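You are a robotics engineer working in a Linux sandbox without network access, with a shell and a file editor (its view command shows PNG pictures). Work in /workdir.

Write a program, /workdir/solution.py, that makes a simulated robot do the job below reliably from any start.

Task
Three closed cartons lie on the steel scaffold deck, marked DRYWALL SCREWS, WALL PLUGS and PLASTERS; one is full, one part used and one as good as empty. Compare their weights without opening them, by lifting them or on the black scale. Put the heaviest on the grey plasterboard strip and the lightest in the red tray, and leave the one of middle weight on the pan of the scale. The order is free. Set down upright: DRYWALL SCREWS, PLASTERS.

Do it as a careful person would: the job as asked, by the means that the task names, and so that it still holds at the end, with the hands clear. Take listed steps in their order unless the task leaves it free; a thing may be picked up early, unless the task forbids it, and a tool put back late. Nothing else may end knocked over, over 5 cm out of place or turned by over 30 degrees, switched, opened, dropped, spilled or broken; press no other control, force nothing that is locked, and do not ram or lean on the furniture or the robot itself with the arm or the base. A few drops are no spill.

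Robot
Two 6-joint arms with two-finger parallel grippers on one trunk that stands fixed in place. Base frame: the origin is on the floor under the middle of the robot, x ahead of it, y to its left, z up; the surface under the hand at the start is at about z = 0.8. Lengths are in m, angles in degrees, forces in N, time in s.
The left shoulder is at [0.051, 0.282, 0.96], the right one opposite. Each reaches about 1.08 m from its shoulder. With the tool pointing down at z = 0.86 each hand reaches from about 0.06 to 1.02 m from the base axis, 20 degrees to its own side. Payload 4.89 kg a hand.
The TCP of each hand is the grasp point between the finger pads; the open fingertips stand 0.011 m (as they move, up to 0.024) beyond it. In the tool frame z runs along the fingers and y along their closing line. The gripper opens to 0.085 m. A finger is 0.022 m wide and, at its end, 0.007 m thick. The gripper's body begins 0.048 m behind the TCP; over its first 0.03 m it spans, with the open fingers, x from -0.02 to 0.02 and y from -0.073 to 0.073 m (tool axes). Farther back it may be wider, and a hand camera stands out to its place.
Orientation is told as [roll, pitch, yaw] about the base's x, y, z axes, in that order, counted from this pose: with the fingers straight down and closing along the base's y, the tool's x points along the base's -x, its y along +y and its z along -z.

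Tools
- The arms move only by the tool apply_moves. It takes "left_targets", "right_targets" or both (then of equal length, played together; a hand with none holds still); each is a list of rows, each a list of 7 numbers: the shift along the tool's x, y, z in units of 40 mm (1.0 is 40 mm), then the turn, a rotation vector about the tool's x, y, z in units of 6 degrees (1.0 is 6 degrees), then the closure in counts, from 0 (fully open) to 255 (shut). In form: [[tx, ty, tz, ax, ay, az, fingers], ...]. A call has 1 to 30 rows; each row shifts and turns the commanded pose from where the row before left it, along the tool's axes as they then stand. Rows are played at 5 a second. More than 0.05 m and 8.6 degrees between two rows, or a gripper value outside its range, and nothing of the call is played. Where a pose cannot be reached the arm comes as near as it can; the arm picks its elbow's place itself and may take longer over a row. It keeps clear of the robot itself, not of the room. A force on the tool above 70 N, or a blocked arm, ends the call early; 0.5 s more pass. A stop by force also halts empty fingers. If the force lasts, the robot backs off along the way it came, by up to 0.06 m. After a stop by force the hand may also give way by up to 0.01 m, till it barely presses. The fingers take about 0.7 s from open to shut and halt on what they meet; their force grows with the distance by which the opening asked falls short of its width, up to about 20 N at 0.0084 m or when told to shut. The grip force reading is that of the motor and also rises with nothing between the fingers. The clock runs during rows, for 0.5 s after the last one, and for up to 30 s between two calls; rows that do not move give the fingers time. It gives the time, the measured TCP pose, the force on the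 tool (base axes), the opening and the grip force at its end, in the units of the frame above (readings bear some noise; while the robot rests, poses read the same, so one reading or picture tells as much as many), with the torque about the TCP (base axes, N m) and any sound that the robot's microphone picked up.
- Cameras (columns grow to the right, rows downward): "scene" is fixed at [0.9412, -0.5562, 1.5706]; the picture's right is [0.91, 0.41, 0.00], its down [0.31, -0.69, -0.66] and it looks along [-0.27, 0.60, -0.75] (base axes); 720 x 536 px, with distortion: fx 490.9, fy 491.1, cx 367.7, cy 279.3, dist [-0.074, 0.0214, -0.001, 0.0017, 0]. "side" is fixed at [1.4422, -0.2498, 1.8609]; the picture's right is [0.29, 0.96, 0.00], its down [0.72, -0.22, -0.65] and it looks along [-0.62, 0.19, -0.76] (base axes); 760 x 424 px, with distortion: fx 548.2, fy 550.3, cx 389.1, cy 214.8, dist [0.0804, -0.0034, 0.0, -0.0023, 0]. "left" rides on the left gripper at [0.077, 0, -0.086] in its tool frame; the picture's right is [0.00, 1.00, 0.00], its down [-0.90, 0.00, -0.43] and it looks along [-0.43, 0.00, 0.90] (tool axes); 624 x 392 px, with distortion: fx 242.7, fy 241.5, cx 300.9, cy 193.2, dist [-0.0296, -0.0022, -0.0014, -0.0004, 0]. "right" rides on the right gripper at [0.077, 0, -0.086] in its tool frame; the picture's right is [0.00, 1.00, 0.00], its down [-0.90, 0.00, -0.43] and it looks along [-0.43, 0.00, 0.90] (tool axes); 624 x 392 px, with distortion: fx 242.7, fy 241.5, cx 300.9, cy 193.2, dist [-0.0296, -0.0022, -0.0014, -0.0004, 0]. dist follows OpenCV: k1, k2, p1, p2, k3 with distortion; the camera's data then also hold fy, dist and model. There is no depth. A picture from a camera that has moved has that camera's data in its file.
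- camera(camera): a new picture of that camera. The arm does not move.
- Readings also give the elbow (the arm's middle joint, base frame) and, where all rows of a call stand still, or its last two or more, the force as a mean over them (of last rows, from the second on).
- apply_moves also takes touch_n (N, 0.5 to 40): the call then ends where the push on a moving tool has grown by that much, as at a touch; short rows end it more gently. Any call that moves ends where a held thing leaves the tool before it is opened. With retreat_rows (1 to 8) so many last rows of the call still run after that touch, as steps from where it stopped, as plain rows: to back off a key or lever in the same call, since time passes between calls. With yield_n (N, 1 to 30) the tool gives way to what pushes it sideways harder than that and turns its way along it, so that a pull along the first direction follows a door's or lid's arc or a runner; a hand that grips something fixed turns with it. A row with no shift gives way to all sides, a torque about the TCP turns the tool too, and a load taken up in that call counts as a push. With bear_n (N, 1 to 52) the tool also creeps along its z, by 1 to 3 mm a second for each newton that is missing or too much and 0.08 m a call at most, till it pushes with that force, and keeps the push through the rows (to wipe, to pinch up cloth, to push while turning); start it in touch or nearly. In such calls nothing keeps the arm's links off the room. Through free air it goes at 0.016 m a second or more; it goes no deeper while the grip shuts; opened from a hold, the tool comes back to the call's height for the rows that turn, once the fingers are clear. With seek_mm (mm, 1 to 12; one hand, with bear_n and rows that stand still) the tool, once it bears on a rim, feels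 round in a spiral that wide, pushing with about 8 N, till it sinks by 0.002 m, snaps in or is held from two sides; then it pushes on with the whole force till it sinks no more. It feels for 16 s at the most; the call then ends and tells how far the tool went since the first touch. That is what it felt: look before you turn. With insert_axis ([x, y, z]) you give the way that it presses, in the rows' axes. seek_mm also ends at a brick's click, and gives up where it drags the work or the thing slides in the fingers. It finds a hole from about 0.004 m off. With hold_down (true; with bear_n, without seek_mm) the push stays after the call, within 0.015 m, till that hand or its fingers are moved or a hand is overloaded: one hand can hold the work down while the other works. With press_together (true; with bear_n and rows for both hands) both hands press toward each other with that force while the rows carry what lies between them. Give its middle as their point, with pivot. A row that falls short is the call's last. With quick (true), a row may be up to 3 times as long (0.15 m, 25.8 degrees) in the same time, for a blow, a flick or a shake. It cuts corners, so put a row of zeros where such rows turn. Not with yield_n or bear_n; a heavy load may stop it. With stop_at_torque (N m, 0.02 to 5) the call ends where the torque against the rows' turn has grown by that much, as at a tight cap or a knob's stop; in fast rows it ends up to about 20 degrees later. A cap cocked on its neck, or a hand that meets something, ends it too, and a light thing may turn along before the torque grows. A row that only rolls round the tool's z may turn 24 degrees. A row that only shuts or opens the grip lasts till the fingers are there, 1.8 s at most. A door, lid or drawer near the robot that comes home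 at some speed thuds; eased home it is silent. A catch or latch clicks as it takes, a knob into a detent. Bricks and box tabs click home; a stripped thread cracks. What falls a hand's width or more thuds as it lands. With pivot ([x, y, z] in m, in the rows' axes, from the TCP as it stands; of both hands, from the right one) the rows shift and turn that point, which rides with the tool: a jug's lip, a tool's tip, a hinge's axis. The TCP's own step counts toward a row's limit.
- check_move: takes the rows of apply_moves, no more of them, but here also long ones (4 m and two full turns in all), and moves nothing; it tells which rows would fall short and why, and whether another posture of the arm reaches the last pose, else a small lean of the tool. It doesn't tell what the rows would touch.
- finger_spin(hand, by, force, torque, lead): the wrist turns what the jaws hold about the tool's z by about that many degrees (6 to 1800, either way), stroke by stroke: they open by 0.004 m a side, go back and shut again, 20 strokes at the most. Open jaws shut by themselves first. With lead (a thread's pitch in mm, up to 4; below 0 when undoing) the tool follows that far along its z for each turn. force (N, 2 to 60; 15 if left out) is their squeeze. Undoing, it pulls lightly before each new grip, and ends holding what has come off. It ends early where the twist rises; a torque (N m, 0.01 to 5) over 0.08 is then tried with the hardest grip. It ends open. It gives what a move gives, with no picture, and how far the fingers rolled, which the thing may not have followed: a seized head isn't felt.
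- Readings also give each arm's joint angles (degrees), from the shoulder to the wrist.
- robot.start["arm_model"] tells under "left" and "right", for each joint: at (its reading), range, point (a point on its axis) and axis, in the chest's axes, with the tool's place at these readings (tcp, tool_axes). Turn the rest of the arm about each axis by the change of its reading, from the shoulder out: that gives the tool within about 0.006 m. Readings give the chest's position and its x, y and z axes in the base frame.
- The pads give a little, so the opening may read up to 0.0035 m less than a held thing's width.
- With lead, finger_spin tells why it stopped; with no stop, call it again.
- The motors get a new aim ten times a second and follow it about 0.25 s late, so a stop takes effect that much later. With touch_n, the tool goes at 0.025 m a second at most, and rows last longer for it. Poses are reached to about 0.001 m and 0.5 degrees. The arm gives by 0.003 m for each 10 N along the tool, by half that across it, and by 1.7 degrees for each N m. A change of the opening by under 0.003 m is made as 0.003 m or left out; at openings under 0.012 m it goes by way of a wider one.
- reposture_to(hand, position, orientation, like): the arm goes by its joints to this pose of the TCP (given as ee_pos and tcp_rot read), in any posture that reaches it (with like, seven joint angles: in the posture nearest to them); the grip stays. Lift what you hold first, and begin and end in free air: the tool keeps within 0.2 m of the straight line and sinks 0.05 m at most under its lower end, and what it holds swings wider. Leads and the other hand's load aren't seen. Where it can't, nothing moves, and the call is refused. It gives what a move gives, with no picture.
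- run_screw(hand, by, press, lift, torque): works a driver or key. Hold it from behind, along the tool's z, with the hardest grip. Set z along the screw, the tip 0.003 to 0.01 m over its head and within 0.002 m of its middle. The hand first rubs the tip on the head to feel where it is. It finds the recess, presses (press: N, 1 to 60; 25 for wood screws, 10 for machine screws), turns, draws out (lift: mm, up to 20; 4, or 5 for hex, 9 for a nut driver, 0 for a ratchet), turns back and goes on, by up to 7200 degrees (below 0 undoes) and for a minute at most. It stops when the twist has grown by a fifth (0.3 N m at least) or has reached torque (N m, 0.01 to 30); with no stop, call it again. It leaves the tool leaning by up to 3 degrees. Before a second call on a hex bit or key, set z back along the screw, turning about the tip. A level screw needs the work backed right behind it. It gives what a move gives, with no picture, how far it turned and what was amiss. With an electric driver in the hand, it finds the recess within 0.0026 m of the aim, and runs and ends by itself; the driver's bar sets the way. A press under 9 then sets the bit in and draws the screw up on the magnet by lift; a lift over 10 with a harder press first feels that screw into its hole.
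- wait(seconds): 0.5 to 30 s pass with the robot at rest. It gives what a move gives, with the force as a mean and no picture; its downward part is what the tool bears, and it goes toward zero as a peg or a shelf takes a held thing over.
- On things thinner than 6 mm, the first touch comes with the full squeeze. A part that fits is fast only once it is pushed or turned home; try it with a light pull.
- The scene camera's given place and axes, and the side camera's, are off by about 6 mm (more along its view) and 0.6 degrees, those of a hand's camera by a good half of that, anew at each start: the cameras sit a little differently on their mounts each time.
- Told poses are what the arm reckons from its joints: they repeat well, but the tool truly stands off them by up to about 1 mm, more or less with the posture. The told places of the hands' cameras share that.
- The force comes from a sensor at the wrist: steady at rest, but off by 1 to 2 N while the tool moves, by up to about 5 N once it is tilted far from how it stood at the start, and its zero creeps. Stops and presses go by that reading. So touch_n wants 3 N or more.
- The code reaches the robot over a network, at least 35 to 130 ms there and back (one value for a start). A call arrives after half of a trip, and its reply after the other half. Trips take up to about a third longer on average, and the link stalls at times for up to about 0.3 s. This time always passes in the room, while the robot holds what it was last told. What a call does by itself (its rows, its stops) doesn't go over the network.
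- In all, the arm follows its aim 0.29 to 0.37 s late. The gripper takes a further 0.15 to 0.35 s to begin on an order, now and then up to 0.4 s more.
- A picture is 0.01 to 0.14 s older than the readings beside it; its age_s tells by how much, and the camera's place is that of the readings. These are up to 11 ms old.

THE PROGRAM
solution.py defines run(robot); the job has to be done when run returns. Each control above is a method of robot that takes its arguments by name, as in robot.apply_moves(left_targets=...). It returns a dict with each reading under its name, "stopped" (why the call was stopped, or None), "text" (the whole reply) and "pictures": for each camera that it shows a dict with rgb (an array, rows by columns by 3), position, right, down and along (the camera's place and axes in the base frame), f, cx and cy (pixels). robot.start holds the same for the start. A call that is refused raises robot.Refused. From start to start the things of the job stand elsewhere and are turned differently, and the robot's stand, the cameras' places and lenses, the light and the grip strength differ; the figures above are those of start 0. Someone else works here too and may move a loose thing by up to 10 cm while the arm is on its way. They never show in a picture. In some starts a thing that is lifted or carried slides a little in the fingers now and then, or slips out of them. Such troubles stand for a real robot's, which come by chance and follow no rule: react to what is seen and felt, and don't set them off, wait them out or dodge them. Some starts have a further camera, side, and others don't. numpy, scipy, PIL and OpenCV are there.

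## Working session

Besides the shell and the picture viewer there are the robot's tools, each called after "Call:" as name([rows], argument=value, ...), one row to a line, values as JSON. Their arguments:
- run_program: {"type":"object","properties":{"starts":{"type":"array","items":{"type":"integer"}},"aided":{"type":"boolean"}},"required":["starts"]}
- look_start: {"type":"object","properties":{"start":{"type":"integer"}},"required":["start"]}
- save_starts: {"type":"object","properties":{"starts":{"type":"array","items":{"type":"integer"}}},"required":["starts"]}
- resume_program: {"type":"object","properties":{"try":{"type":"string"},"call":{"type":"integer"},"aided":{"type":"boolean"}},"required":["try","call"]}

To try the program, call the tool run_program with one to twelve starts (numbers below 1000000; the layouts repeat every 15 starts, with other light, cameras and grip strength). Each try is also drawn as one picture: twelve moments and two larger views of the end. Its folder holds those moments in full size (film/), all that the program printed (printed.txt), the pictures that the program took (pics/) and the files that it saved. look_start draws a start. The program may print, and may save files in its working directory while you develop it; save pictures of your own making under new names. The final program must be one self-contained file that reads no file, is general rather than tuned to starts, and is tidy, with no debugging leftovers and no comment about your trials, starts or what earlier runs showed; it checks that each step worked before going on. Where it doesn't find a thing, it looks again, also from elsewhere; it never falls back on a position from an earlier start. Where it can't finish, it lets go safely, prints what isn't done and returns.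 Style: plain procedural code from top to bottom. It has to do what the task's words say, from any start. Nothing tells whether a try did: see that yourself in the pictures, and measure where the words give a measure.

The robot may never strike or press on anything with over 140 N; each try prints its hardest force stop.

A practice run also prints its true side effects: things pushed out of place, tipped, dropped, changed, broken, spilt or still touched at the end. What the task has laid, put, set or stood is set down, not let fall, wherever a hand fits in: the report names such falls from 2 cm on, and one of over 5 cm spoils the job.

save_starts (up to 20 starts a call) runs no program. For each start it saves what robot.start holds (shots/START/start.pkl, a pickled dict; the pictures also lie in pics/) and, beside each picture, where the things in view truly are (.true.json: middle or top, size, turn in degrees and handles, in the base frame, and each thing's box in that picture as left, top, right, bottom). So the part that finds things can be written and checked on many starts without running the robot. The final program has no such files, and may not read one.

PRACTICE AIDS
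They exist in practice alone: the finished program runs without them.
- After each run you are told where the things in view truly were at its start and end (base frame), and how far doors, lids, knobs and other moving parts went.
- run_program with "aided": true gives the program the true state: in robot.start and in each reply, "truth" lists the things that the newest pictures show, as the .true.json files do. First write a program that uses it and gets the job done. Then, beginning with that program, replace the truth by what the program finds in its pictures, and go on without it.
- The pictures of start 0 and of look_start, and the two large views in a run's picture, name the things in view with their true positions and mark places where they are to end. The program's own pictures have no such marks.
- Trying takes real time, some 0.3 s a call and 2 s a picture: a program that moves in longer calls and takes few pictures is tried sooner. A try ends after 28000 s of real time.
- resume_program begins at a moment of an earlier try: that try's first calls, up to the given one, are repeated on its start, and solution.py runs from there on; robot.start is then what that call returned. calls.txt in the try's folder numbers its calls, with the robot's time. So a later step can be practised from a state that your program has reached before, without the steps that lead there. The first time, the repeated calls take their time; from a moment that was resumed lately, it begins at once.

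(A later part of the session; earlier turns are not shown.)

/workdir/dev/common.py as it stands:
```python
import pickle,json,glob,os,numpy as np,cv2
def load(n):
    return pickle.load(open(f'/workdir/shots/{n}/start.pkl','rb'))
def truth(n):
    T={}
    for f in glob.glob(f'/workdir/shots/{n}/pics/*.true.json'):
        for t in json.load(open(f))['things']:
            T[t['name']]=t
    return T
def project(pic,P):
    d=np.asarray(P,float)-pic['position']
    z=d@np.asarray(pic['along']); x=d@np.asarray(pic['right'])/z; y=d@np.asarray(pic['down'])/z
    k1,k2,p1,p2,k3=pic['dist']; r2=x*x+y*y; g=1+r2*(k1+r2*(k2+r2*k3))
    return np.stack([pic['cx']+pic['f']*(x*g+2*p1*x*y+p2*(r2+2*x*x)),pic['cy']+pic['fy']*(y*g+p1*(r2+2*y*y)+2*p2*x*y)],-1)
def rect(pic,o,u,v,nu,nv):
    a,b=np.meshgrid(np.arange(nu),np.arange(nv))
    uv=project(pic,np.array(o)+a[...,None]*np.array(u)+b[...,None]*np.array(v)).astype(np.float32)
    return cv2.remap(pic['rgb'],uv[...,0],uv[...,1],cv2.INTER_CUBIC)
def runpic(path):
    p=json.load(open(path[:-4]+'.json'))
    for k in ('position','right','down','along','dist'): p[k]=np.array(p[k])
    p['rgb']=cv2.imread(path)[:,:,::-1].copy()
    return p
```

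```bash
cd /workdir; f(){ sed 's/the force on the tool changed.*/TOUCH/; s/; the commanded pose is now.*//' $1 | grep -v able | cut -c1-230; }; f runs/004_start1/printed.txt | sed -n '74,125p'; echo ======; f runs/004_start4/printed.txt | sed -n '60,112p'; echo =====;  f runs/004_start13/printed.txt | sed -n '28,52p'
```

```text
81 105.0 left near [0.7319, 0.1181, 0.9105] [-0.1, -0.1, -0.1] F [0.1, -0.2, 0.0] w 0.0851 0.0   
83 108.5 left descend [0.7322, 0.1179, 0.8507] [-0.1, -0.1, -0.1] F [0.8, -0.2, 0.1] w 0.0851 0.0   
84 109.9 left wait [0.7322, 0.1179, 0.8508] [-0.1, -0.1, -0.1] F [0.8, 0.2, 0.1] w 0.0851 0.0   
85 111.4 left jaws 0.063 [0.7322, 0.1182, 0.8512] [0.0, -0.1, -0.1] F [0.4, 0.7, 1.9] w 0.0739 29.5 held [ 0. -0. 11.] tilt 0  
86 113.3 left lift [0.7323, 0.1178, 0.9261] [-0.1, -0.1, -0.1] F [0.5, 0.1, -11.7] w 0.0735 29.8 held [-1. -1. 11.] tilt 0  
free spot (np.float64(0.17561488103065642), array([0.63, 0.02]), 0, np.float64(0.021561488103065646))
87 115.8 left carry [0.629, 0.0194, 0.9257] [-0.1, 0.0, -0.1] F [0.6, -0.1, -10.8] w 0.0735 29.7 held [-0. -0. 12.] tilt 0  
92 117.6 left lower [0.6295, 0.0195, 0.8758] [-0.1, -0.1, -0.1] F [0.7, 0.2, -10.8] w 0.0735 29.6 held [-0. -0. 12.] tilt 0  
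93 120.1 left setdown [0.6295, 0.0198, 0.8513] [-0.1, -0.1, -0.1] F [0.2, -0.4, -9.3] w 0.0735 29.7 held [-0. -1. 11.] tilt 0 stopped in row 9 (left hand): TOUCH
94 121.4 left jaws 0.085 [0.6295, 0.0197, 0.8514] [-0.1, -0.1, -0.1] F [0.4, 0.1, -0.6] w 0.0851 0.0 held [-0. -1. 11.] tilt 0  
released {'name': 'drywall screw box', 'centre': [0.63, 0.019, 0.84], 'size': [0.13, 0.075, 0.08], 'yaw': 0.0, 'tilt': 0, 'foot_top_z': [0.8, 0.88]}
95 123.3 left up [0.629, 0.0204, 1.0193] [-0.1, -0.1, -0.1] F [0.2, 0.1, -0.6] w 0.0851 0.0   
97 125.0 left hover [0.6292, 0.0192, 0.9251] [-0.1, -0.1, -0.1] F [0.5, 0.4, -0.3] w 0.0851 0.1   
grasp drywall screw box [0.63  0.019 0.85 ] 0.085 room 0.017172956838611583 wall plug box
99 126.0 left near [0.6291, 0.019, 0.9103] [-0.1, 0.0, -0.1] F [0.8, 0.5, 0.0] w 0.0851 0.1   
101 129.4 left descend [0.6294, 0.019, 0.8503] [-0.1, -0.1, -0.1] F [0.6, 0.1, 0.3] w 0.0851 0.2   
102 130.8 left wait [0.6295, 0.019, 0.8504] [-0.1, -0.1, -0.1] F [0.5, -0.1, 0.1] w 0.0851 0.1   
103 132.2 left jaws 0.063 [0.6295, 0.0192, 0.8507] [0.1, -0.1, -0.1] F [0.4, 3.7, 1.8] w 0.0739 29.8 held [-0. -0. 11.] tilt 0  
104 134.1 left lift [0.6293, 0.0192, 0.9252] [-0.1, 0.0, -0.1] F [0.3, -0.4, -11.4] w 0.0735 29.6 held [-1. -1. 10.] tilt 0  
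free spot (np.float64(0.14338096210309237), array([0.73, 0.12]), 0, np.float64(0.025999999999999822))
105 136.6 left carry [0.7295, 0.1196, 0.9253] [0.0, 0.0, -0.1] F [0.0, -0.2, -10.9] w 0.0735 30.0 held [-1. -1. 11.] tilt 0  
110 138.6 left lower [0.7297, 0.1193, 0.8749] [-0.1, -0.1, -0.1] F [0.4, 0.3, -10.8] w 0.0735 29.8 held [-0. -0. 15.] tilt 0  
111 140.8 left setdown [0.73, 0.1197, 0.8552] [-0.1, -0.2, -0.1] F [0.1, 0.4, -9.1] w 0.0735 29.7 held [ 0. -1. 15.] tilt 0 stopped in row 8 (left hand): TOUCH
112 142.1 left jaws 0.085 [0.7301, 0.1197, 0.8553] [-0.1, -0.2, -0.1] F [0.7, 0.0, -0.2] w 0.0851 0.0 held [ 0. -1. 15.] tilt 0  
released {'name': 'drywall screw box', 'centre': [0.73, 0.119, 0.84], 'size': [0.13, 0.075, 0.08], 'yaw': 0.0, 'tilt': 0, 'foot_top_z': [0.8, 0.88]}
113 144.1 left up [0.7294, 0.1196, 1.0205] [-0.1, -0.2, -0.1] F [0.4, -0.2, -0.5] w 0.0851 0.0   
115 145.7 left hover [0.7294, 0.1187, 0.9251] [-0.1, -0.2, -0.1] F [0.1, 0.2, 0.3] w 0.0851 0.0   
grasp drywall screw box [0.73  0.119 0.85 ] 0.085 room 0.04443253312607782 bench scale
117 146.8 left near [0.7297, 0.1187, 0.9107] [-0.1, -0.2, -0.1] F [0.4, 0.4, -0.1] w 0.0851 0.1   
119 150.2 left descend [0.7297, 0.1185, 0.8508] [-0.1, -0.2, -0.1] F [-0.1, -0.3, 0.2] w 0.0851 0.1   
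120 151.6 left wait [0.7297, 0.1185, 0.8509] [-0.1, -0.2, -0.1] F [0.0, -0.1, 0.2] w 0.0851 0.1   
121 153.1 left jaws 0.063 [0.7298, 0.119, 0.8511] [0.0, -0.2, -0.1] F [0.9, 2.4, 1.5] w 0.0739 29.8 held [-0. -1. 11.] tilt 0  
122 155.1 left lift [0.7297, 0.1192, 0.9251] [-0.1, -0.1, -0.1] F [-0.1, -0.3, -11.2] w 0.0735 29.8 held [-0. -1. 11.] tilt 0  
free spot (np.float64(0.18000000000000096), array([0.61, 0.02]), 0, np.float64(0.02400000000000009))
123 157.2 left carry [0.6127, 0.0223, 0.9256] [0.0, -0.3, -0.1] F [0.9, -0.3, -0.6] w 0.0633 0.0 held [-54.  35.  86.] tilt 0 stopped in row 8 (left hand): the held thing left the tool
SLIP while carrying
128 158.8 left jaws 0.085 [0.6125, 0.0221, 0.9257] [-0.1, -0.2, -0.1] F [0.8, 0.2, -0.8] w 0.0851 0.1 held [-54.  35.  86.] tilt 0  
released {'name': 'drywall screw box', 'centre': [0.667, 0.057, 0.84], 'size': [0.13, 0.075, 0.08], 'yaw': -5.0, 'tilt': 0, 'foot_top_z': [0.8, 0.88]}
129 159.8 left up [0.6123, 0.0226, 0.9455] [-0.1, -0.2, -0.1] F [0.6, -0.2, -0.4] w 0.0851 0.1   
131 161.8 left hover [0.696, -0.0953, 0.9253] [0.0, -0.4, -3.0] F [0.2, 0.0, -0.1] w 0.0851 0.0   
grasp wall plug box [ 0.696 -0.095  0.83 ] 0.085 room 0.03648576750020809 drywall screw box
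133 163.0 left near [0.6958, -0.0953, 0.8909] [0.0, -0.3, -3.0] F [0.1, -0.2, -0.4] w 0.0851 0.1   
135 166.5 left descend [0.6962, -0.0953, 0.831] [0.0, -0.4, -3.0] F [0.6, 0.3, -0.1] w 0.0851 0.3   
136 167.9 left wait [0.6962, -0.0952, 0.831] [0.0, -0.4, -3.0] F [0.7, 0.1, -0.3] w 0.0851 0.1   
137 169.2 left jaws 0.063 [0.6961, -0.0948, 0.8314] [0.1, -0.4, -3.0] F [-0.5, 0.0, -0.3] w 0.0735 29.6 held [ 0. -1.  1.] tilt 0  
138 171.5 left lift [0.6955, -0.0949, 0.9268] [0.0, -0.4, -3.0] F [0.5, 0.3, -0.3] w 0.0633 0.1 held [ 2. -1. 97.] tilt 0 stopped in row 7 (left hand): the held thing left the tool
SLIP while carrying
139 172.8 left jaws 0.085 [0.6956, -0.0949, 0.9267] [0.0, -0.4, -3.0] F [0.4, 0.3, -0.5] w 0.0851 0.0 held [ 2. -1. 97.] tilt 0  
released {'name': 'wall plug box', 'centre': [0.694, -0.096, 0.83], 'size': [0.11, 0.075, 0.06], 'yaw': -4.0, 'tilt': 0, 'foot_top_z': [0.8, 0.86]}
140 173.8 left up [0.6958, -0.0948, 0.9467] [0.0, -0.4, -3.0] F [0.9, -0.3, -1.0] w 0.0851 0.0   
142 174.8 left hover [0.6939, -0.0961, 0.9263] [0.0, -0.3, -3.9] F [0.4, -0.6, 0.0] w 0.0851 0.1   
grasp wall plug box [ 0.694 -0.096  0.83 ] 0.085 room 0.03784904918101447 drywall screw box
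======
67 91.8 right up [0.8706, -0.0714, 0.9904] [-0.3, -0.4, 57.9] F [0.1, -0.6, 0.4] w 0.0853 0.0   ['right hand out of reach, approached as far as the arm can: row 5 (row 5: joint 3 at its end (1 is at the shoulder); short by 0.022 m
69 95.6 right park [0.558, -0.4604, 1.0557] [0.2, -0.3, 0.2] F [0.6, -0.1, 0.1] w 0.0853 0.1   
70 100.1 left hover [0.592, -0.2253, 0.9412] [0.2, -0.1, 79.1] F [1.0, 0.3, 0.3] w 0.0853 0.0   
grasp wall plug box [ 0.59  -0.226  0.83 ] 0.085 room 0.12017318072042335 reject tray
72 101.3 left near [0.5921, -0.2253, 0.8883] [0.2, 0.0, 79.1] F [0.4, -0.6, 0.4] w 0.0853 0.0   
74 104.7 left descend [0.5922, -0.2248, 0.8285] [0.2, 0.0, 79.1] F [1.2, -0.3, 0.5] w 0.0853 0.0   
75 106.0 left wait [0.5922, -0.2248, 0.8285] [0.2, 0.0, 79.1] F [1.1, 0.0, 0.3] w 0.0853 0.1   
76 107.3 left jaws 0.063 [0.5921, -0.2246, 0.83] [0.3, 0.0, 79.1] F [2.3, -1.3, 1.3] w 0.0734 24.2 held [ 1. -0. -0.] tilt 0  
77 109.1 left lift [0.5926, -0.2257, 0.9379] [0.2, 0.0, 79.1] F [1.4, 0.4, 0.5] w 0.0632 0.1 held [  1.  -3. 108.] tilt 0 stopped in row 7 (left hand): the held thing left the tool
SLIP while carrying
78 110.4 left jaws 0.085 [0.5926, -0.2256, 0.9378] [0.2, 0.0, 79.1] F [1.4, 0.3, 0.0] w 0.0853 0.0 held [  1.  -3. 108.] tilt 0  
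released {'name': 'wall plug box', 'centre': [0.595, -0.227, 0.83], 'size': [0.11, 0.075, 0.06], 'yaw': 80.0, 'tilt': 0, 'foot_top_z': [0.8, 0.86]}
79 111.3 left up [0.5926, -0.2254, 0.963] [0.2, 0.0, 79.1] F [0.8, -0.2, -0.3] w 0.0853 0.1   
81 112.2 left hover [0.5972, -0.2262, 0.9429] [0.2, 0.0, 80.1] F [0.8, 0.2, -0.2] w 0.0853 0.0   
grasp wall plug box [ 0.595 -0.227  0.83 ] 0.085 room 0.11514698565862821 reject tray
83 113.4 left near [0.5973, -0.2264, 0.8898] [0.2, 0.0, 80.1] F [1.0, -0.6, 0.5] w 0.0853 0.1   
85 116.8 left descend [0.5977, -0.2264, 0.83] [0.2, 0.0, 80.1] F [1.1, 0.1, 0.5] w 0.0853 0.1   
86 118.2 left wait [0.5977, -0.2264, 0.8301] [0.2, 0.0, 80.1] F [1.4, 0.2, 0.4] w 0.0853 0.1   
87 119.5 left jaws 0.063 [0.5975, -0.2266, 0.8307] [0.2, 0.0, 80.1] F [-0.5, -1.4, 2.2] w 0.0734 25.0 held [1. 0. 1.] tilt 0  
88 121.6 left lift [0.5977, -0.2263, 0.9434] [0.2, 0.0, 80.1] F [0.8, -0.4, -5.1] w 0.0734 25.1 held [2. 0. 1.] tilt 0  
89 123.5 left carry [0.6205, -0.0826, 0.9431] [0.0, 0.2, 55.3] F [1.1, -0.7, -0.5] w 0.0632 0.0 held [ 60. -31. 113.] tilt 0 stopped in row 7 (left hand): the held thing left the tool
SLIP while carrying
94 125.0 left jaws 0.085 [0.6207, -0.0824, 0.9433] [0.0, 0.2, 55.3] F [1.6, -0.4, 0.4] w 0.0853 0.2 held [ 61. -31. 114.] tilt 0  
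released {'name': 'wall plug box', 'centre': [0.611, -0.15, 0.83], 'size': [0.11, 0.075, 0.06], 'yaw': 67.0, 'tilt': 0, 'foot_top_z': [0.8, 0.86]}
95 125.9 left up [0.6208, -0.0824, 0.963] [0.0, 0.2, 55.3] F [1.7, -0.3, -0.7] w 0.0853 0.0   
97 127.3 left hover [0.6129, -0.1507, 0.9429] [0.2, 0.0, 67.0] F [1.0, 0.6, -0.1] w 0.0853 0.0   
grasp wall plug box [ 0.611 -0.15   0.83 ] 0.085 room 0.09571632935382039 plasterboard strip
99 128.4 left near [0.6129, -0.1499, 0.8902] [0.2, 0.1, 66.9] F [1.2, 0.1, 0.2] w 0.0853 0.0   
101 131.8 left descend [0.6131, -0.15, 0.8304] [0.2, 0.1, 66.9] F [0.8, -0.3, 0.7] w 0.0853 0.0   
102 133.2 left wait [0.6131, -0.15, 0.8306] [0.2, 0.1, 66.9] F [0.7, -0.4, 0.8] w 0.0853 0.0   
103 134.7 left jaws 0.063 [0.6132, -0.1499, 0.8312] [0.2, 0.1, 66.9] F [-1.0, -0.5, 5.2] w 0.0734 24.5 held [ 1. -0.  1.] tilt 0  
104 137.0 left lift [0.6131, -0.1504, 0.9435] [0.2, 0.1, 66.9] F [1.1, -0.9, -0.1] w 0.0632 0.0 held [  0.  -1. 113.] tilt 0 stopped in row 7 (left hand): the held thing left the tool
SLIP while carrying
105 138.3 left jaws 0.085 [0.6132, -0.1504, 0.9434] [0.2, 0.1, 66.9] F [1.4, -0.9, -0.2] w 0.0853 0.2 held [  0.  -0. 113.] tilt 0  
released {'name': 'wall plug box', 'centre': [0.613, -0.151, 0.83], 'size': [0.11, 0.075, 0.06], 'yaw': 67.0, 'tilt': 0, 'foot_top_z': [0.8, 0.86]}
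106 139.2 left up [0.6131, -0.1502, 0.9635] [0.1, 0.1, 66.9] F [1.3, 0.2, 0.3] w 0.0853 0.1   
108 140.2 left hover [0.6151, -0.1514, 0.9429] [0.2, 0.1, 66.9] F [1.3, 0.5, -0.3] w 0.0853 0.0   
grasp wall plug box [ 0.613 -0.151  0.83 ] 0.085 room 0.0939556520806443 plasterboard strip
110 141.3 left near [0.615, -0.1517, 0.8909] [0.2, 0.1, 66.9] F [1.2, -0.6, -0.5] w 0.0853 0.1   
112 144.7 left descend [0.6149, -0.1517, 0.8308] [0.2, 0.1, 66.9] F [0.9, -0.7, 0.5] w 0.0853 0.2   
113 146.2 left wait [0.6149, -0.1517, 0.831] [0.2, 0.1, 66.9] F [1.0, -0.6, 0.3] w 0.0853 0.1   
114 147.6 left jaws 0.063 [0.6145, -0.1519, 0.8316] [0.3, 0.2, 66.9] F [2.5, -1.1, 1.2] w 0.0734 24.8 held [-0. -1.  2.] tilt 0  
115 149.7 left lift [0.6149, -0.1511, 0.9441] [0.2, 0.1, 66.9] F [1.5, -0.2, -5.1] w 0.0731 24.3 held [-0. -0.  2.] tilt 0  
116 154.0 left carry [0.6723, 0.2375, 0.9429] [-0.1, 0.4, -0.1] F [1.4, -0.5, -4.3] w 0.0731 24.7 held [-1.  1.  2.] tilt 0  
121 156.1 left lower [0.6728, 0.2374, 0.8728] [-0.1, 0.3, -0.3] F [1.3, -0.3, -5.0] w 0.0731 24.8 held [-0.  1.  2.] tilt 0  
122 158.4 left setdown [0.6725, 0.2378, 0.85] [-0.1, 0.4, -0.3] F [1.5, -0.5, -4.9] w 0.0734 24.3 held [-1.  0.  2.] tilt 0 stopped in row 9 (left hand): TOUCH
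123 159.8 left jaws 0.085 [0.6725, 0.2378, 0.85] [-0.1, 0.4, -0.3] F [1.2, -0.2, 0.2] w 0.0853 0.0 held [-1.  0.  2.] tilt 0  
released {'name': 'wall plug box', 'centre': [0.673, 0.238, 0.848], 'size': [0.11, 0.075, 0.06], 'yaw': 0.0, 'tilt': 0, 'foot_top_z': [0.818, 0.878]}
124 161.9 left up [0.6725, 0.2377, 1.0375] [-0.1, 0.4, -0.3] F [0.9, -0.2, -0.1] w 0.0853 0.1   
126 164.0 left hover [0.8467, 0.1636, 0.9428] [0.2, 0.3, 31.0] F [1.4, -0.1, 0.6] w 0.0853 0.0   
grasp plaster box [0.844      0.164      0.83328352] 0.052000000000000005 room 0.05726403424427116 bench scale
128 165.2 left near [0.8468, 0.1635, 0.8895] [0.1, 0.3, 31.0] F [1.0, -0.2, 0.5] w 0.052 0.0   
130 168.4 left descend [0.8463, 0.163, 0.833] [0.1, 0.2, 31.0] F [1.6, 0.3, 0.4] w 0.052 0.1   
=====
33 45.1 right setdown [0.6303, -0.1833, 0.8309] [0.0, 0.2, -62.8] F [-0.7, 0.2, -0.7] w 0.0733 34.5 held [-0.  1.  1.] tilt 0 stopped in row 7 (right hand): TOUCH
34 46.4 right jaws 0.085 [0.6302, -0.1833, 0.8309] [0.0, 0.2, -62.8] F [-0.1, 0.0, 0.4] w 0.0852 0.0 held [-0.  1.  1.] tilt 0  
released {'name': 'wall plug box', 'centre': [0.631, -0.183, 0.83], 'size': [0.11, 0.075, 0.06], 'yaw': 117.0, 'tilt': 0, 'foot_top_z': [0.8, 0.86]}
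35 48.0 right up [0.6305, -0.1833, 0.9447] [0.0, 0.2, -62.8] F [-0.1, -0.4, 0.1] w 0.0852 0.0   
36 50.9 right hover [0.6655, 0.0998, 0.9244] [-0.1, -0.1, 0.2] F [-0.1, 0.2, 0.1] w 0.0852 0.1   
grasp plaster box [0.666      0.1        0.83328352] 0.052000000000000005 room -0.004393718286838384 drywall screw box
38 52.8 right near [0.6655, 0.0996, 0.8899] [-0.1, -0.1, 0.1] F [0.0, -0.2, 0.9] w 0.0524 0.0   
40 55.6 right descend [0.6657, 0.1005, 0.8537] [-0.4, 0.0, 0.2] F [0.7, 1.4, 2.1] w 0.0524 0.1  stopped in row 6 (right hand): TOUCH
41 57.0 right move [0.6656, 0.0998, 0.9246] [0.1, 0.1, 0.2] F [-0.1, 0.3, 0.1] w 0.0852 0.1   
42 57.9 right hover [0.6658, 0.0997, 0.9244] [0.1, 0.1, 0.2] F [-0.1, 0.1, 0.5] w 0.0852 0.0   
grasp plaster box [0.666      0.1        0.83328352] 0.052000000000000005 room -0.004393718286838384 drywall screw box
44 59.8 right near [0.6654, 0.0999, 0.8895] [0.1, 0.1, 0.2] F [-0.2, 0.4, 0.4] w 0.0524 0.1   
46 62.5 right descend [0.6655, 0.1002, 0.854] [0.0, 0.2, 0.2] F [-0.4, 0.2, 1.2] w 0.0524 0.1  stopped in row 6 (right hand): TOUCH
47 63.8 right move [0.6658, 0.0997, 0.9251] [0.1, 0.2, 0.2] F [-0.4, 0.1, 0.2] w 0.0852 0.0   
48 64.8 right hover [0.6659, 0.0998, 0.9251] [0.1, 0.2, 0.2] F [-0.2, 0.1, 0.6] w 0.0852 0.0   
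grasp plaster box [0.666      0.1        0.83328352] 0.052000000000000005 room -0.004393718286838384 drywall screw box
50 66.7 right near [0.6657, 0.1002, 0.8902] [0.1, 0.2, 0.2] F [0.5, -0.2, 1.2] w 0.0524 0.0   
52 69.4 right descend [0.6658, 0.1005, 0.8542] [0.0, 0.2, 0.2] F [0.3, 0.2, 1.4] w 0.0524 0.2  stopped in row 6 (right hand): TOUCH
53 70.7 right move [0.6659, 0.1001, 0.9253] [0.0, 0.2, 0.2] F [0.1, 0.1, 0.2] w 0.0852 0.1   
54 71.7 right hover [0.666, 0.1002, 0.9251] [0.0, 0.2, 0.2] F [0.0, 0.2, 0.6] w 0.0852 0.0   
grasp plaster box [0.666      0.1        0.83328352] 0.052000000000000005 room -0.004393718286838384 drywall screw box
56 73.6 right near [0.6657, 0.1006, 0.8901] [0.0, 0.2, 0.2] F [0.1, 0.2, 0.5] w 0.0524 0.0   
58 76.4 right descend [0.6666, 0.1007, 0.853] [-0.4, 0.3, 0.2] F [0.1, 1.1, 3.6] w 0.0524 0.6  stopped in row 7 (right hand): TOUCH
59 77.8 right move [0.6655, 0.0999, 0.925] [0.0, -0.1, 0.2] F [-0.3, 0.0, 0.2] w 0.0852 0.1   
60 80.1 right hover [0.6153, -0.0072, 0.9251] [0.0, -0.2, 40.0] F [0.2, 0.3, 0.4] w 0.0852 0.0   
```

```bash
cd /workdir/dev; ls ../runs/004_start4/pics | head -20; head -c 300 ../runs/004_start4/truth.jsonl; echo; cat >> common.py <<'E'
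from scipy.spatial.transform import Rotation
def Rz(a): return Rotation.from_euler('z',a,degrees=True).as_matrix()
def records(run):
    fs=sorted(glob.glob(run+'/pics/*.png'))
    fs=[f for f in fs if not os.path.basename(f).startswith('000')]
    fs.sort(key=lambda f:int(os.path.basename(f).split('_')[0]))
    L=[json.loads(l) for l in open(run+'/truth.jsonl')]
    assert len(L)==len(fs),(len(L),len(fs))
    for l,f in zip(L,fs):
        assert f.endswith(l['cam']+'.png'); l['file']=f
    return L
E
python3 -c "
from common import *
out=[]
for name,res in (('drywall screw box',.0002),('wall plug box',.0002),('plaster box',.0002)):
  row=[]
  for r in ('004_start1','004_start6'):
    for l in records('../runs/'+r):
        if l['tag']=='near '+name:
            t=l['true'][name];p=runpic(l['file']);R=Rz(t['yaw']);s=np.array(t['size'])
            o=np.array(t['centre'])+R@[-.075,.045,s[2]/2]
            im=rect(p,o,R[:,0]*res,-R[:,1]*res,750,450)[:,:,::-1].copy()
            cv2.rectangle(im,(int(375-s[0]/2/res),int(225-s[1]/2/res)),(int(375+s[0]/2/res),int(225+s[1]/2/res)),(0,255,0),1)
            row.append(im);break
  out.append(np.hstack(row))
cv2.imwrite('a.jpg',np.vstack(out))
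"
```

```text
000_left.json
000_left.png
000_right.json
000_right.png
000_scene.json
000_scene.png
000_side.json
000_side.png
002_left.json
002_left.png
003_right.json
003_right.png
005_left.json
005_left.png
006_right.json
006_right.png
008_scene.json
008_scene.png
009_side.json
009_side.png
{"n": 2, "cam": "left", "tag": "survey", "held": null, "true": {"drywall screw box": {"name": "drywall screw box", "centre": [0.609, -0.078, 0.84], "size": [0.13, 0.075, 0.08], "yaw": 39.0, "tilt": 0, "foot_top_z": [0.8, 0.88]}, "plasterboard strip": {"name": "plasterboard strip", "centre": [0.873, 
```

View /workdir/dev/a.jpg

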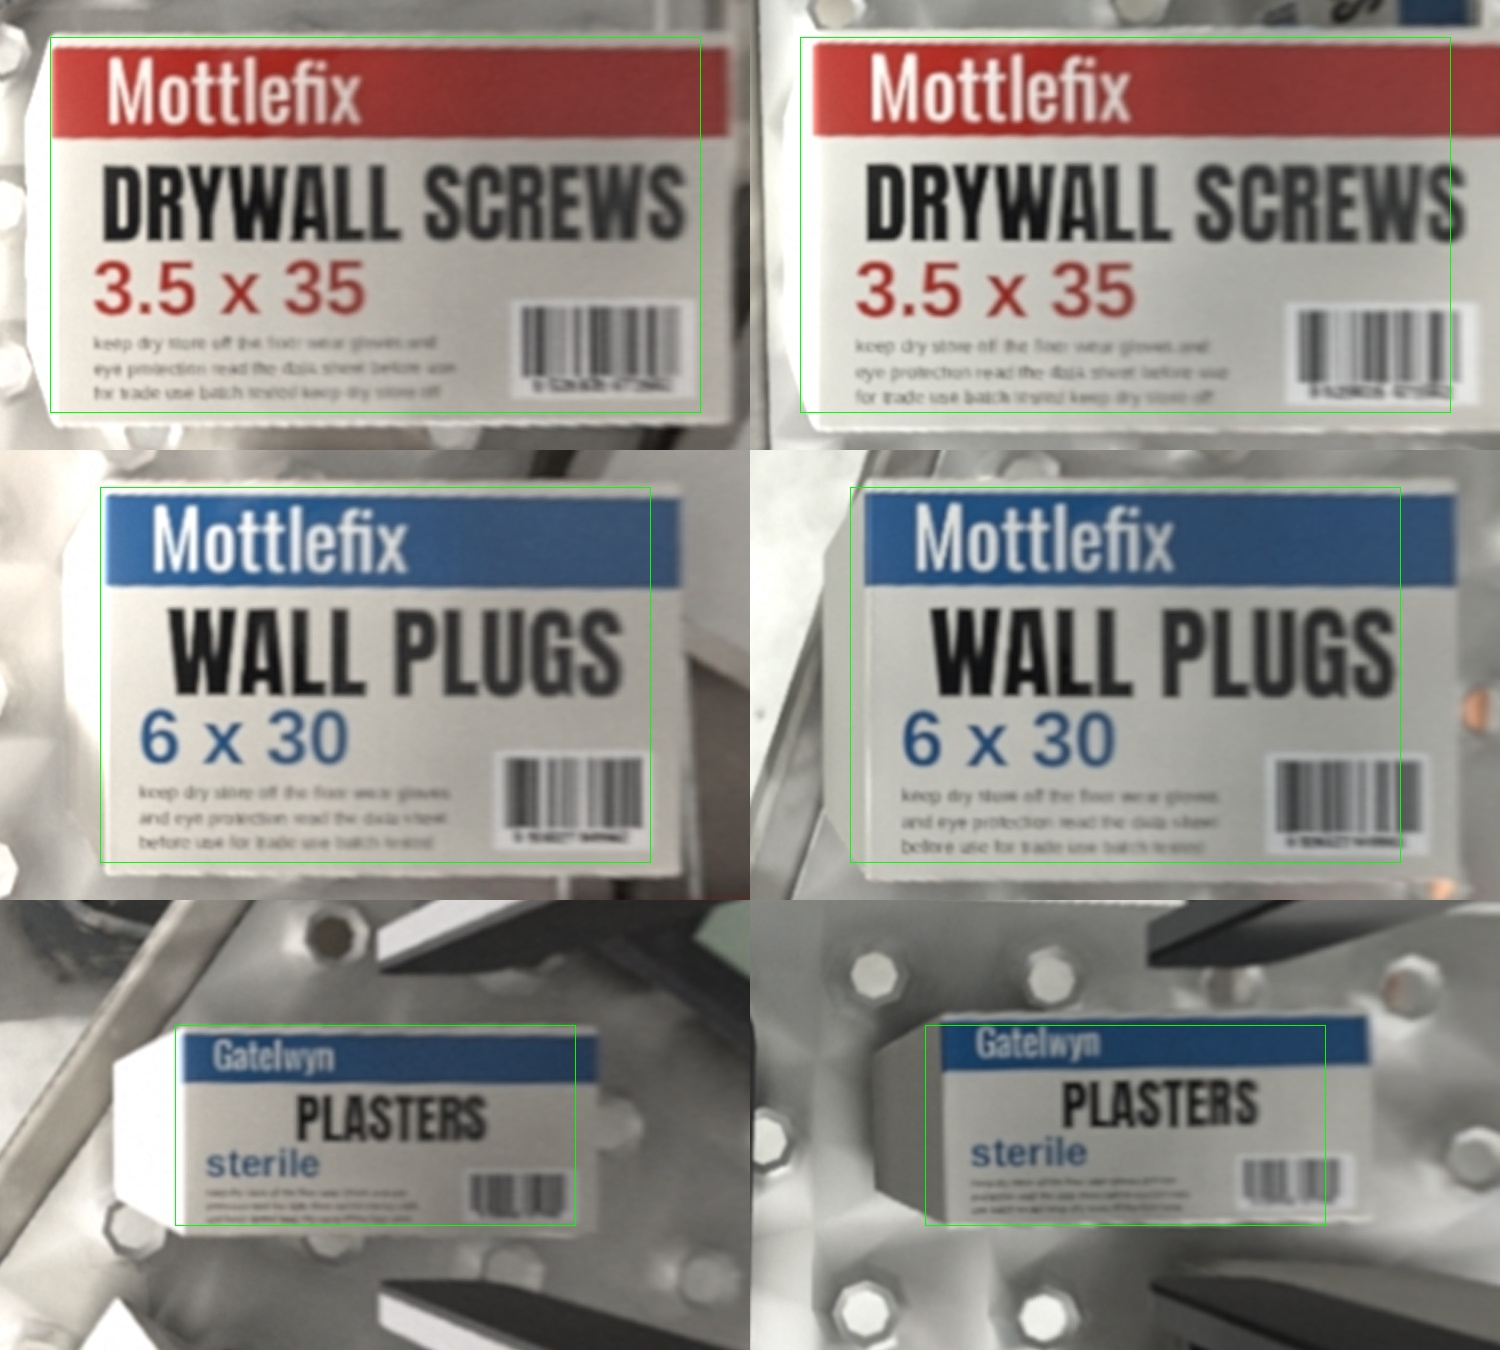

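```bash
cd /workdir/dev; python3 -c "
from common import *
R0=np.diag([-1.,1,-1])
ims=[]
for n,h in ((0,'left'),(1,'right'),(6,'right'),(4,'left')):
    s=load(n);p=s['pictures'][h];t=np.array(s[h+'_ee_pos'])
    im=cv2.resize((255*(p['rgb'][210:392,130:480,::-1]/255.)**.6).astype(np.uint8),None,fx=2.8,fy=2.8,interpolation=cv2.INTER_CUBIC)
    for sg in (-1,1):
        P=np.array([(.011,.0427*sg,.011),(-.011,.0427*sg,.011),(-.011,.0427*sg,-.026),(.011,.0427*sg,-.026)])@R0.T+t
        uv=(project(p,P)-[130,210]+.5)*2.8-.5
        cv2.polylines(im,[np.round(uv).astype(np.int32)],True,(0,255,0),1)
    ims.append(im)
cv2.imwrite('a.jpg',np.vstack([np.hstack(ims[:2]),np.hstack(ims[2:])]))
"
```

```text
(no output)
```

View /workdir/dev/a.jpg

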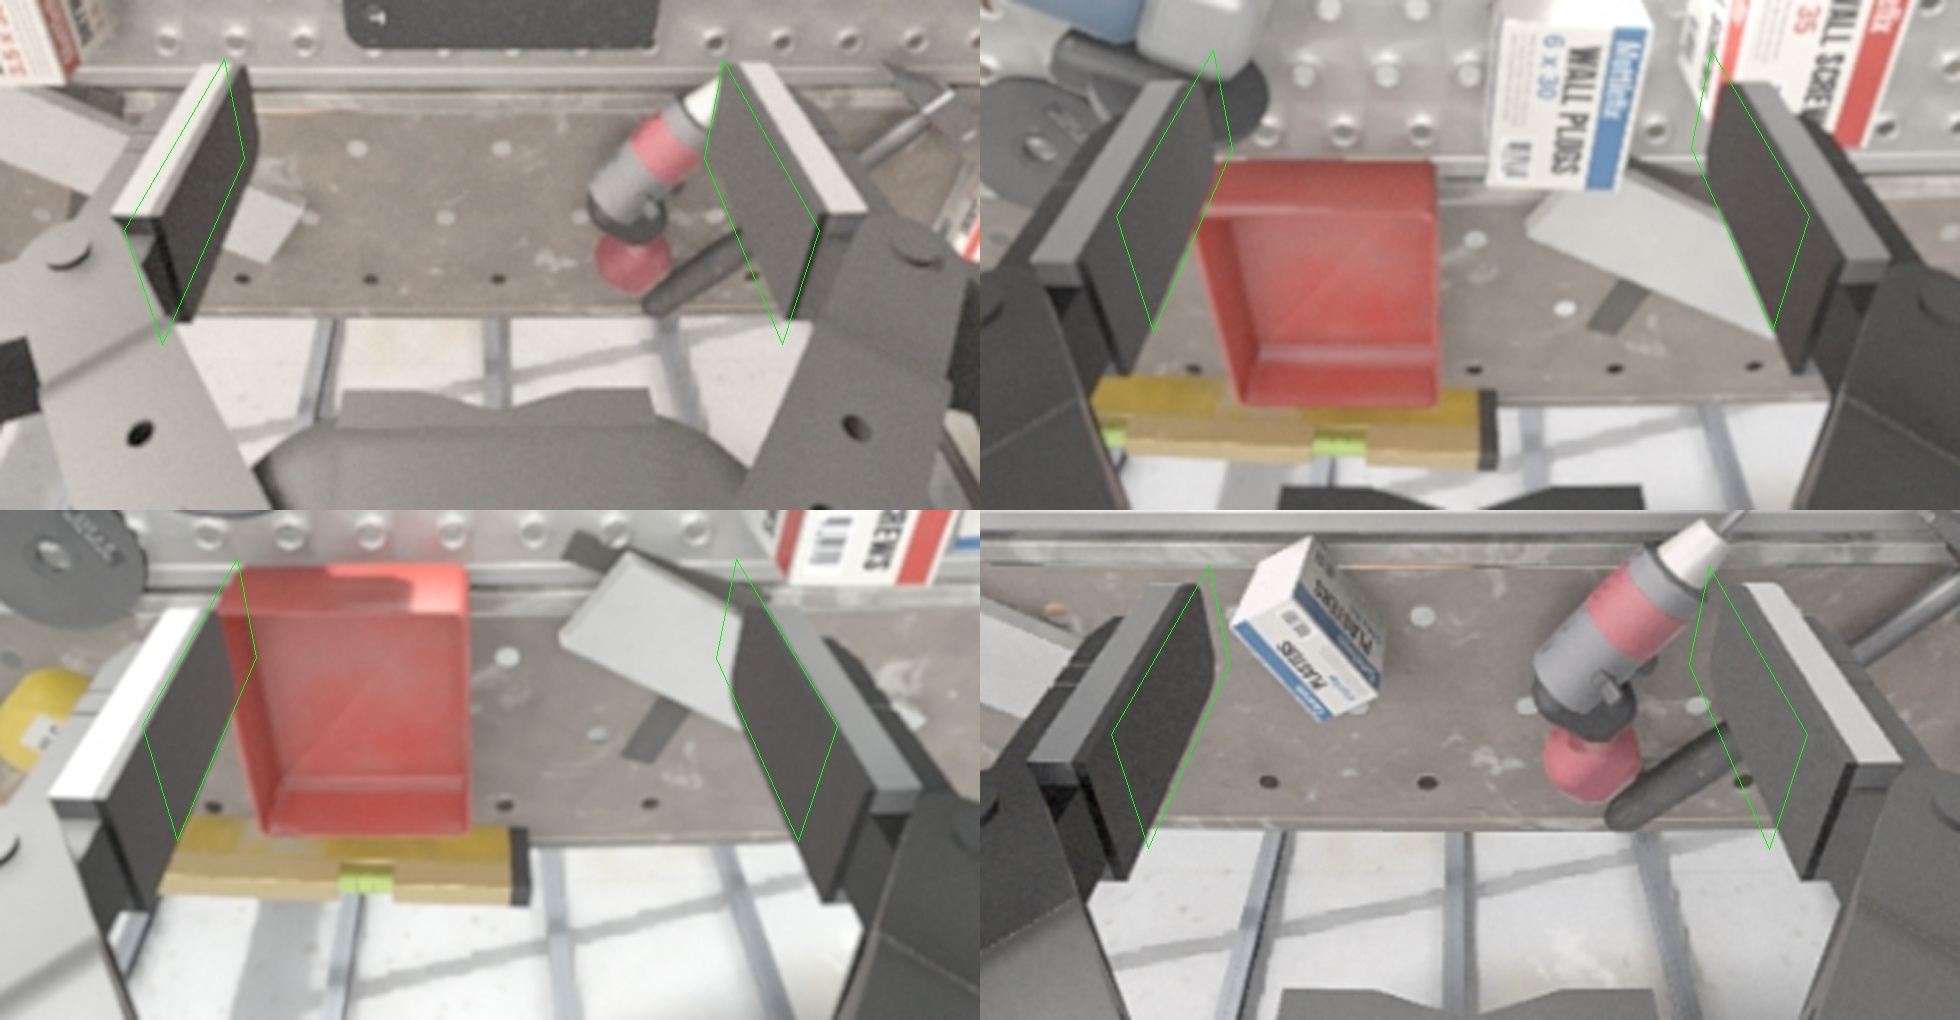

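```bash
cd /workdir/dev; python3 -c "
from common import *
out=[]
L=sum([records('../runs/004_start%d'%s) for s in (1,4,6,13)],[])
for name,res in (('drywall screw box',.0003),('wall plug box',.0003),('plaster box',.0003)):
  row=[]
  for sg in (-1,1):
    c=[]
    for l in L:
        if l['held']==name or l['cam'] not in('left','right'): continue
        t=l['true'][name];p=json.load(open(l['file'][:-4]+'.json'));p['position']=np.array(p['position']);R=Rz(t['yaw']);s=np.array(t['size'])
        P=np.array([(a,sg,b) for a,b in((-1,-1),(1,-1),(1,1),(-1,1))])*s/2@R.T+t['centre']
        d=p['position']-P.mean(0)
        if d@R[:,1]*sg<0: continue
        uv=project(p,P)
        if uv.min()<0 or uv[:,0].max()>624 or uv[:,1].max()>270: continue
        c.append((cv2.contourArea(uv.astype(np.float32)),l['file'],t))
    c.sort(key=lambda a:-a[0])
    for a,f,t in c[:4:3]:
        p=runpic(f);R=Rz(t['yaw']);s=np.array(t['size'])
        o=np.array(t['centre'])+R@[.075*sg,sg*s[1]/2,.06]
        im=rect(p,o,-sg*R[:,0]*res,-R[:,2]*res,500,400)[:,:,::-1].copy()
        cv2.rectangle(im,(int(250-s[0]/2/res),int(200-s[2]/2/res)),(int(250+s[0]/2/res),int(200+s[2]/2/res)),(0,255,0),1)
        row.append(im);print(f,a)
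  out.append(np.hstack(row))
cv2.imwrite('a.jpg',np.vstack(out))
ims=[]
for s in (1,4,13):
  L=[l for l in records('../runs/004_start%d'%s) if l['tag']=='survey']
  O=[]
  for l in L:
    p=runpic(l['file']);O.append(rect(p,[.4,-.55,.818],[0,.002,0],[.002,0,0],550,340)[:,:,::-1])
  O=np.array(O)
  if s==4: ims+=list(O)
  ims.append(np.median(O[[0,1,2,3,4,5]],0).astype(np.uint8))
cv2.imwrite('b.jpg',np.vstack([np.hstack(ims[i:i+3]) for i in (0,3,6)]))
"
```

```text
../runs/004_start1/pics/154_left.png 14578.248033016862
../runs/004_start1/pics/214_right.png 3745.9310802320106
../runs/004_start6/pics/049_right.png 8762.223833468975
../runs/004_start4/pics/191_left.png 2853.304099830799
../runs/004_start4/pics/167_left.png 4194.8279186023865
../runs/004_start1/pics/107_right.png 2246.5530267802533
../runs/004_start1/pics/083_left.png 10114.969295735587
../runs/004_start1/pics/137_left.png 10034.052325895434
../runs/004_start1/pics/015_right.png 3509.604384978069
../runs/004_start1/pics/119_left.png 2942.242248876253
../runs/004_start13/pics/108_left.png 5360.999859413583
../runs/004_start13/pics/117_left.png 1925.5716353765456
```

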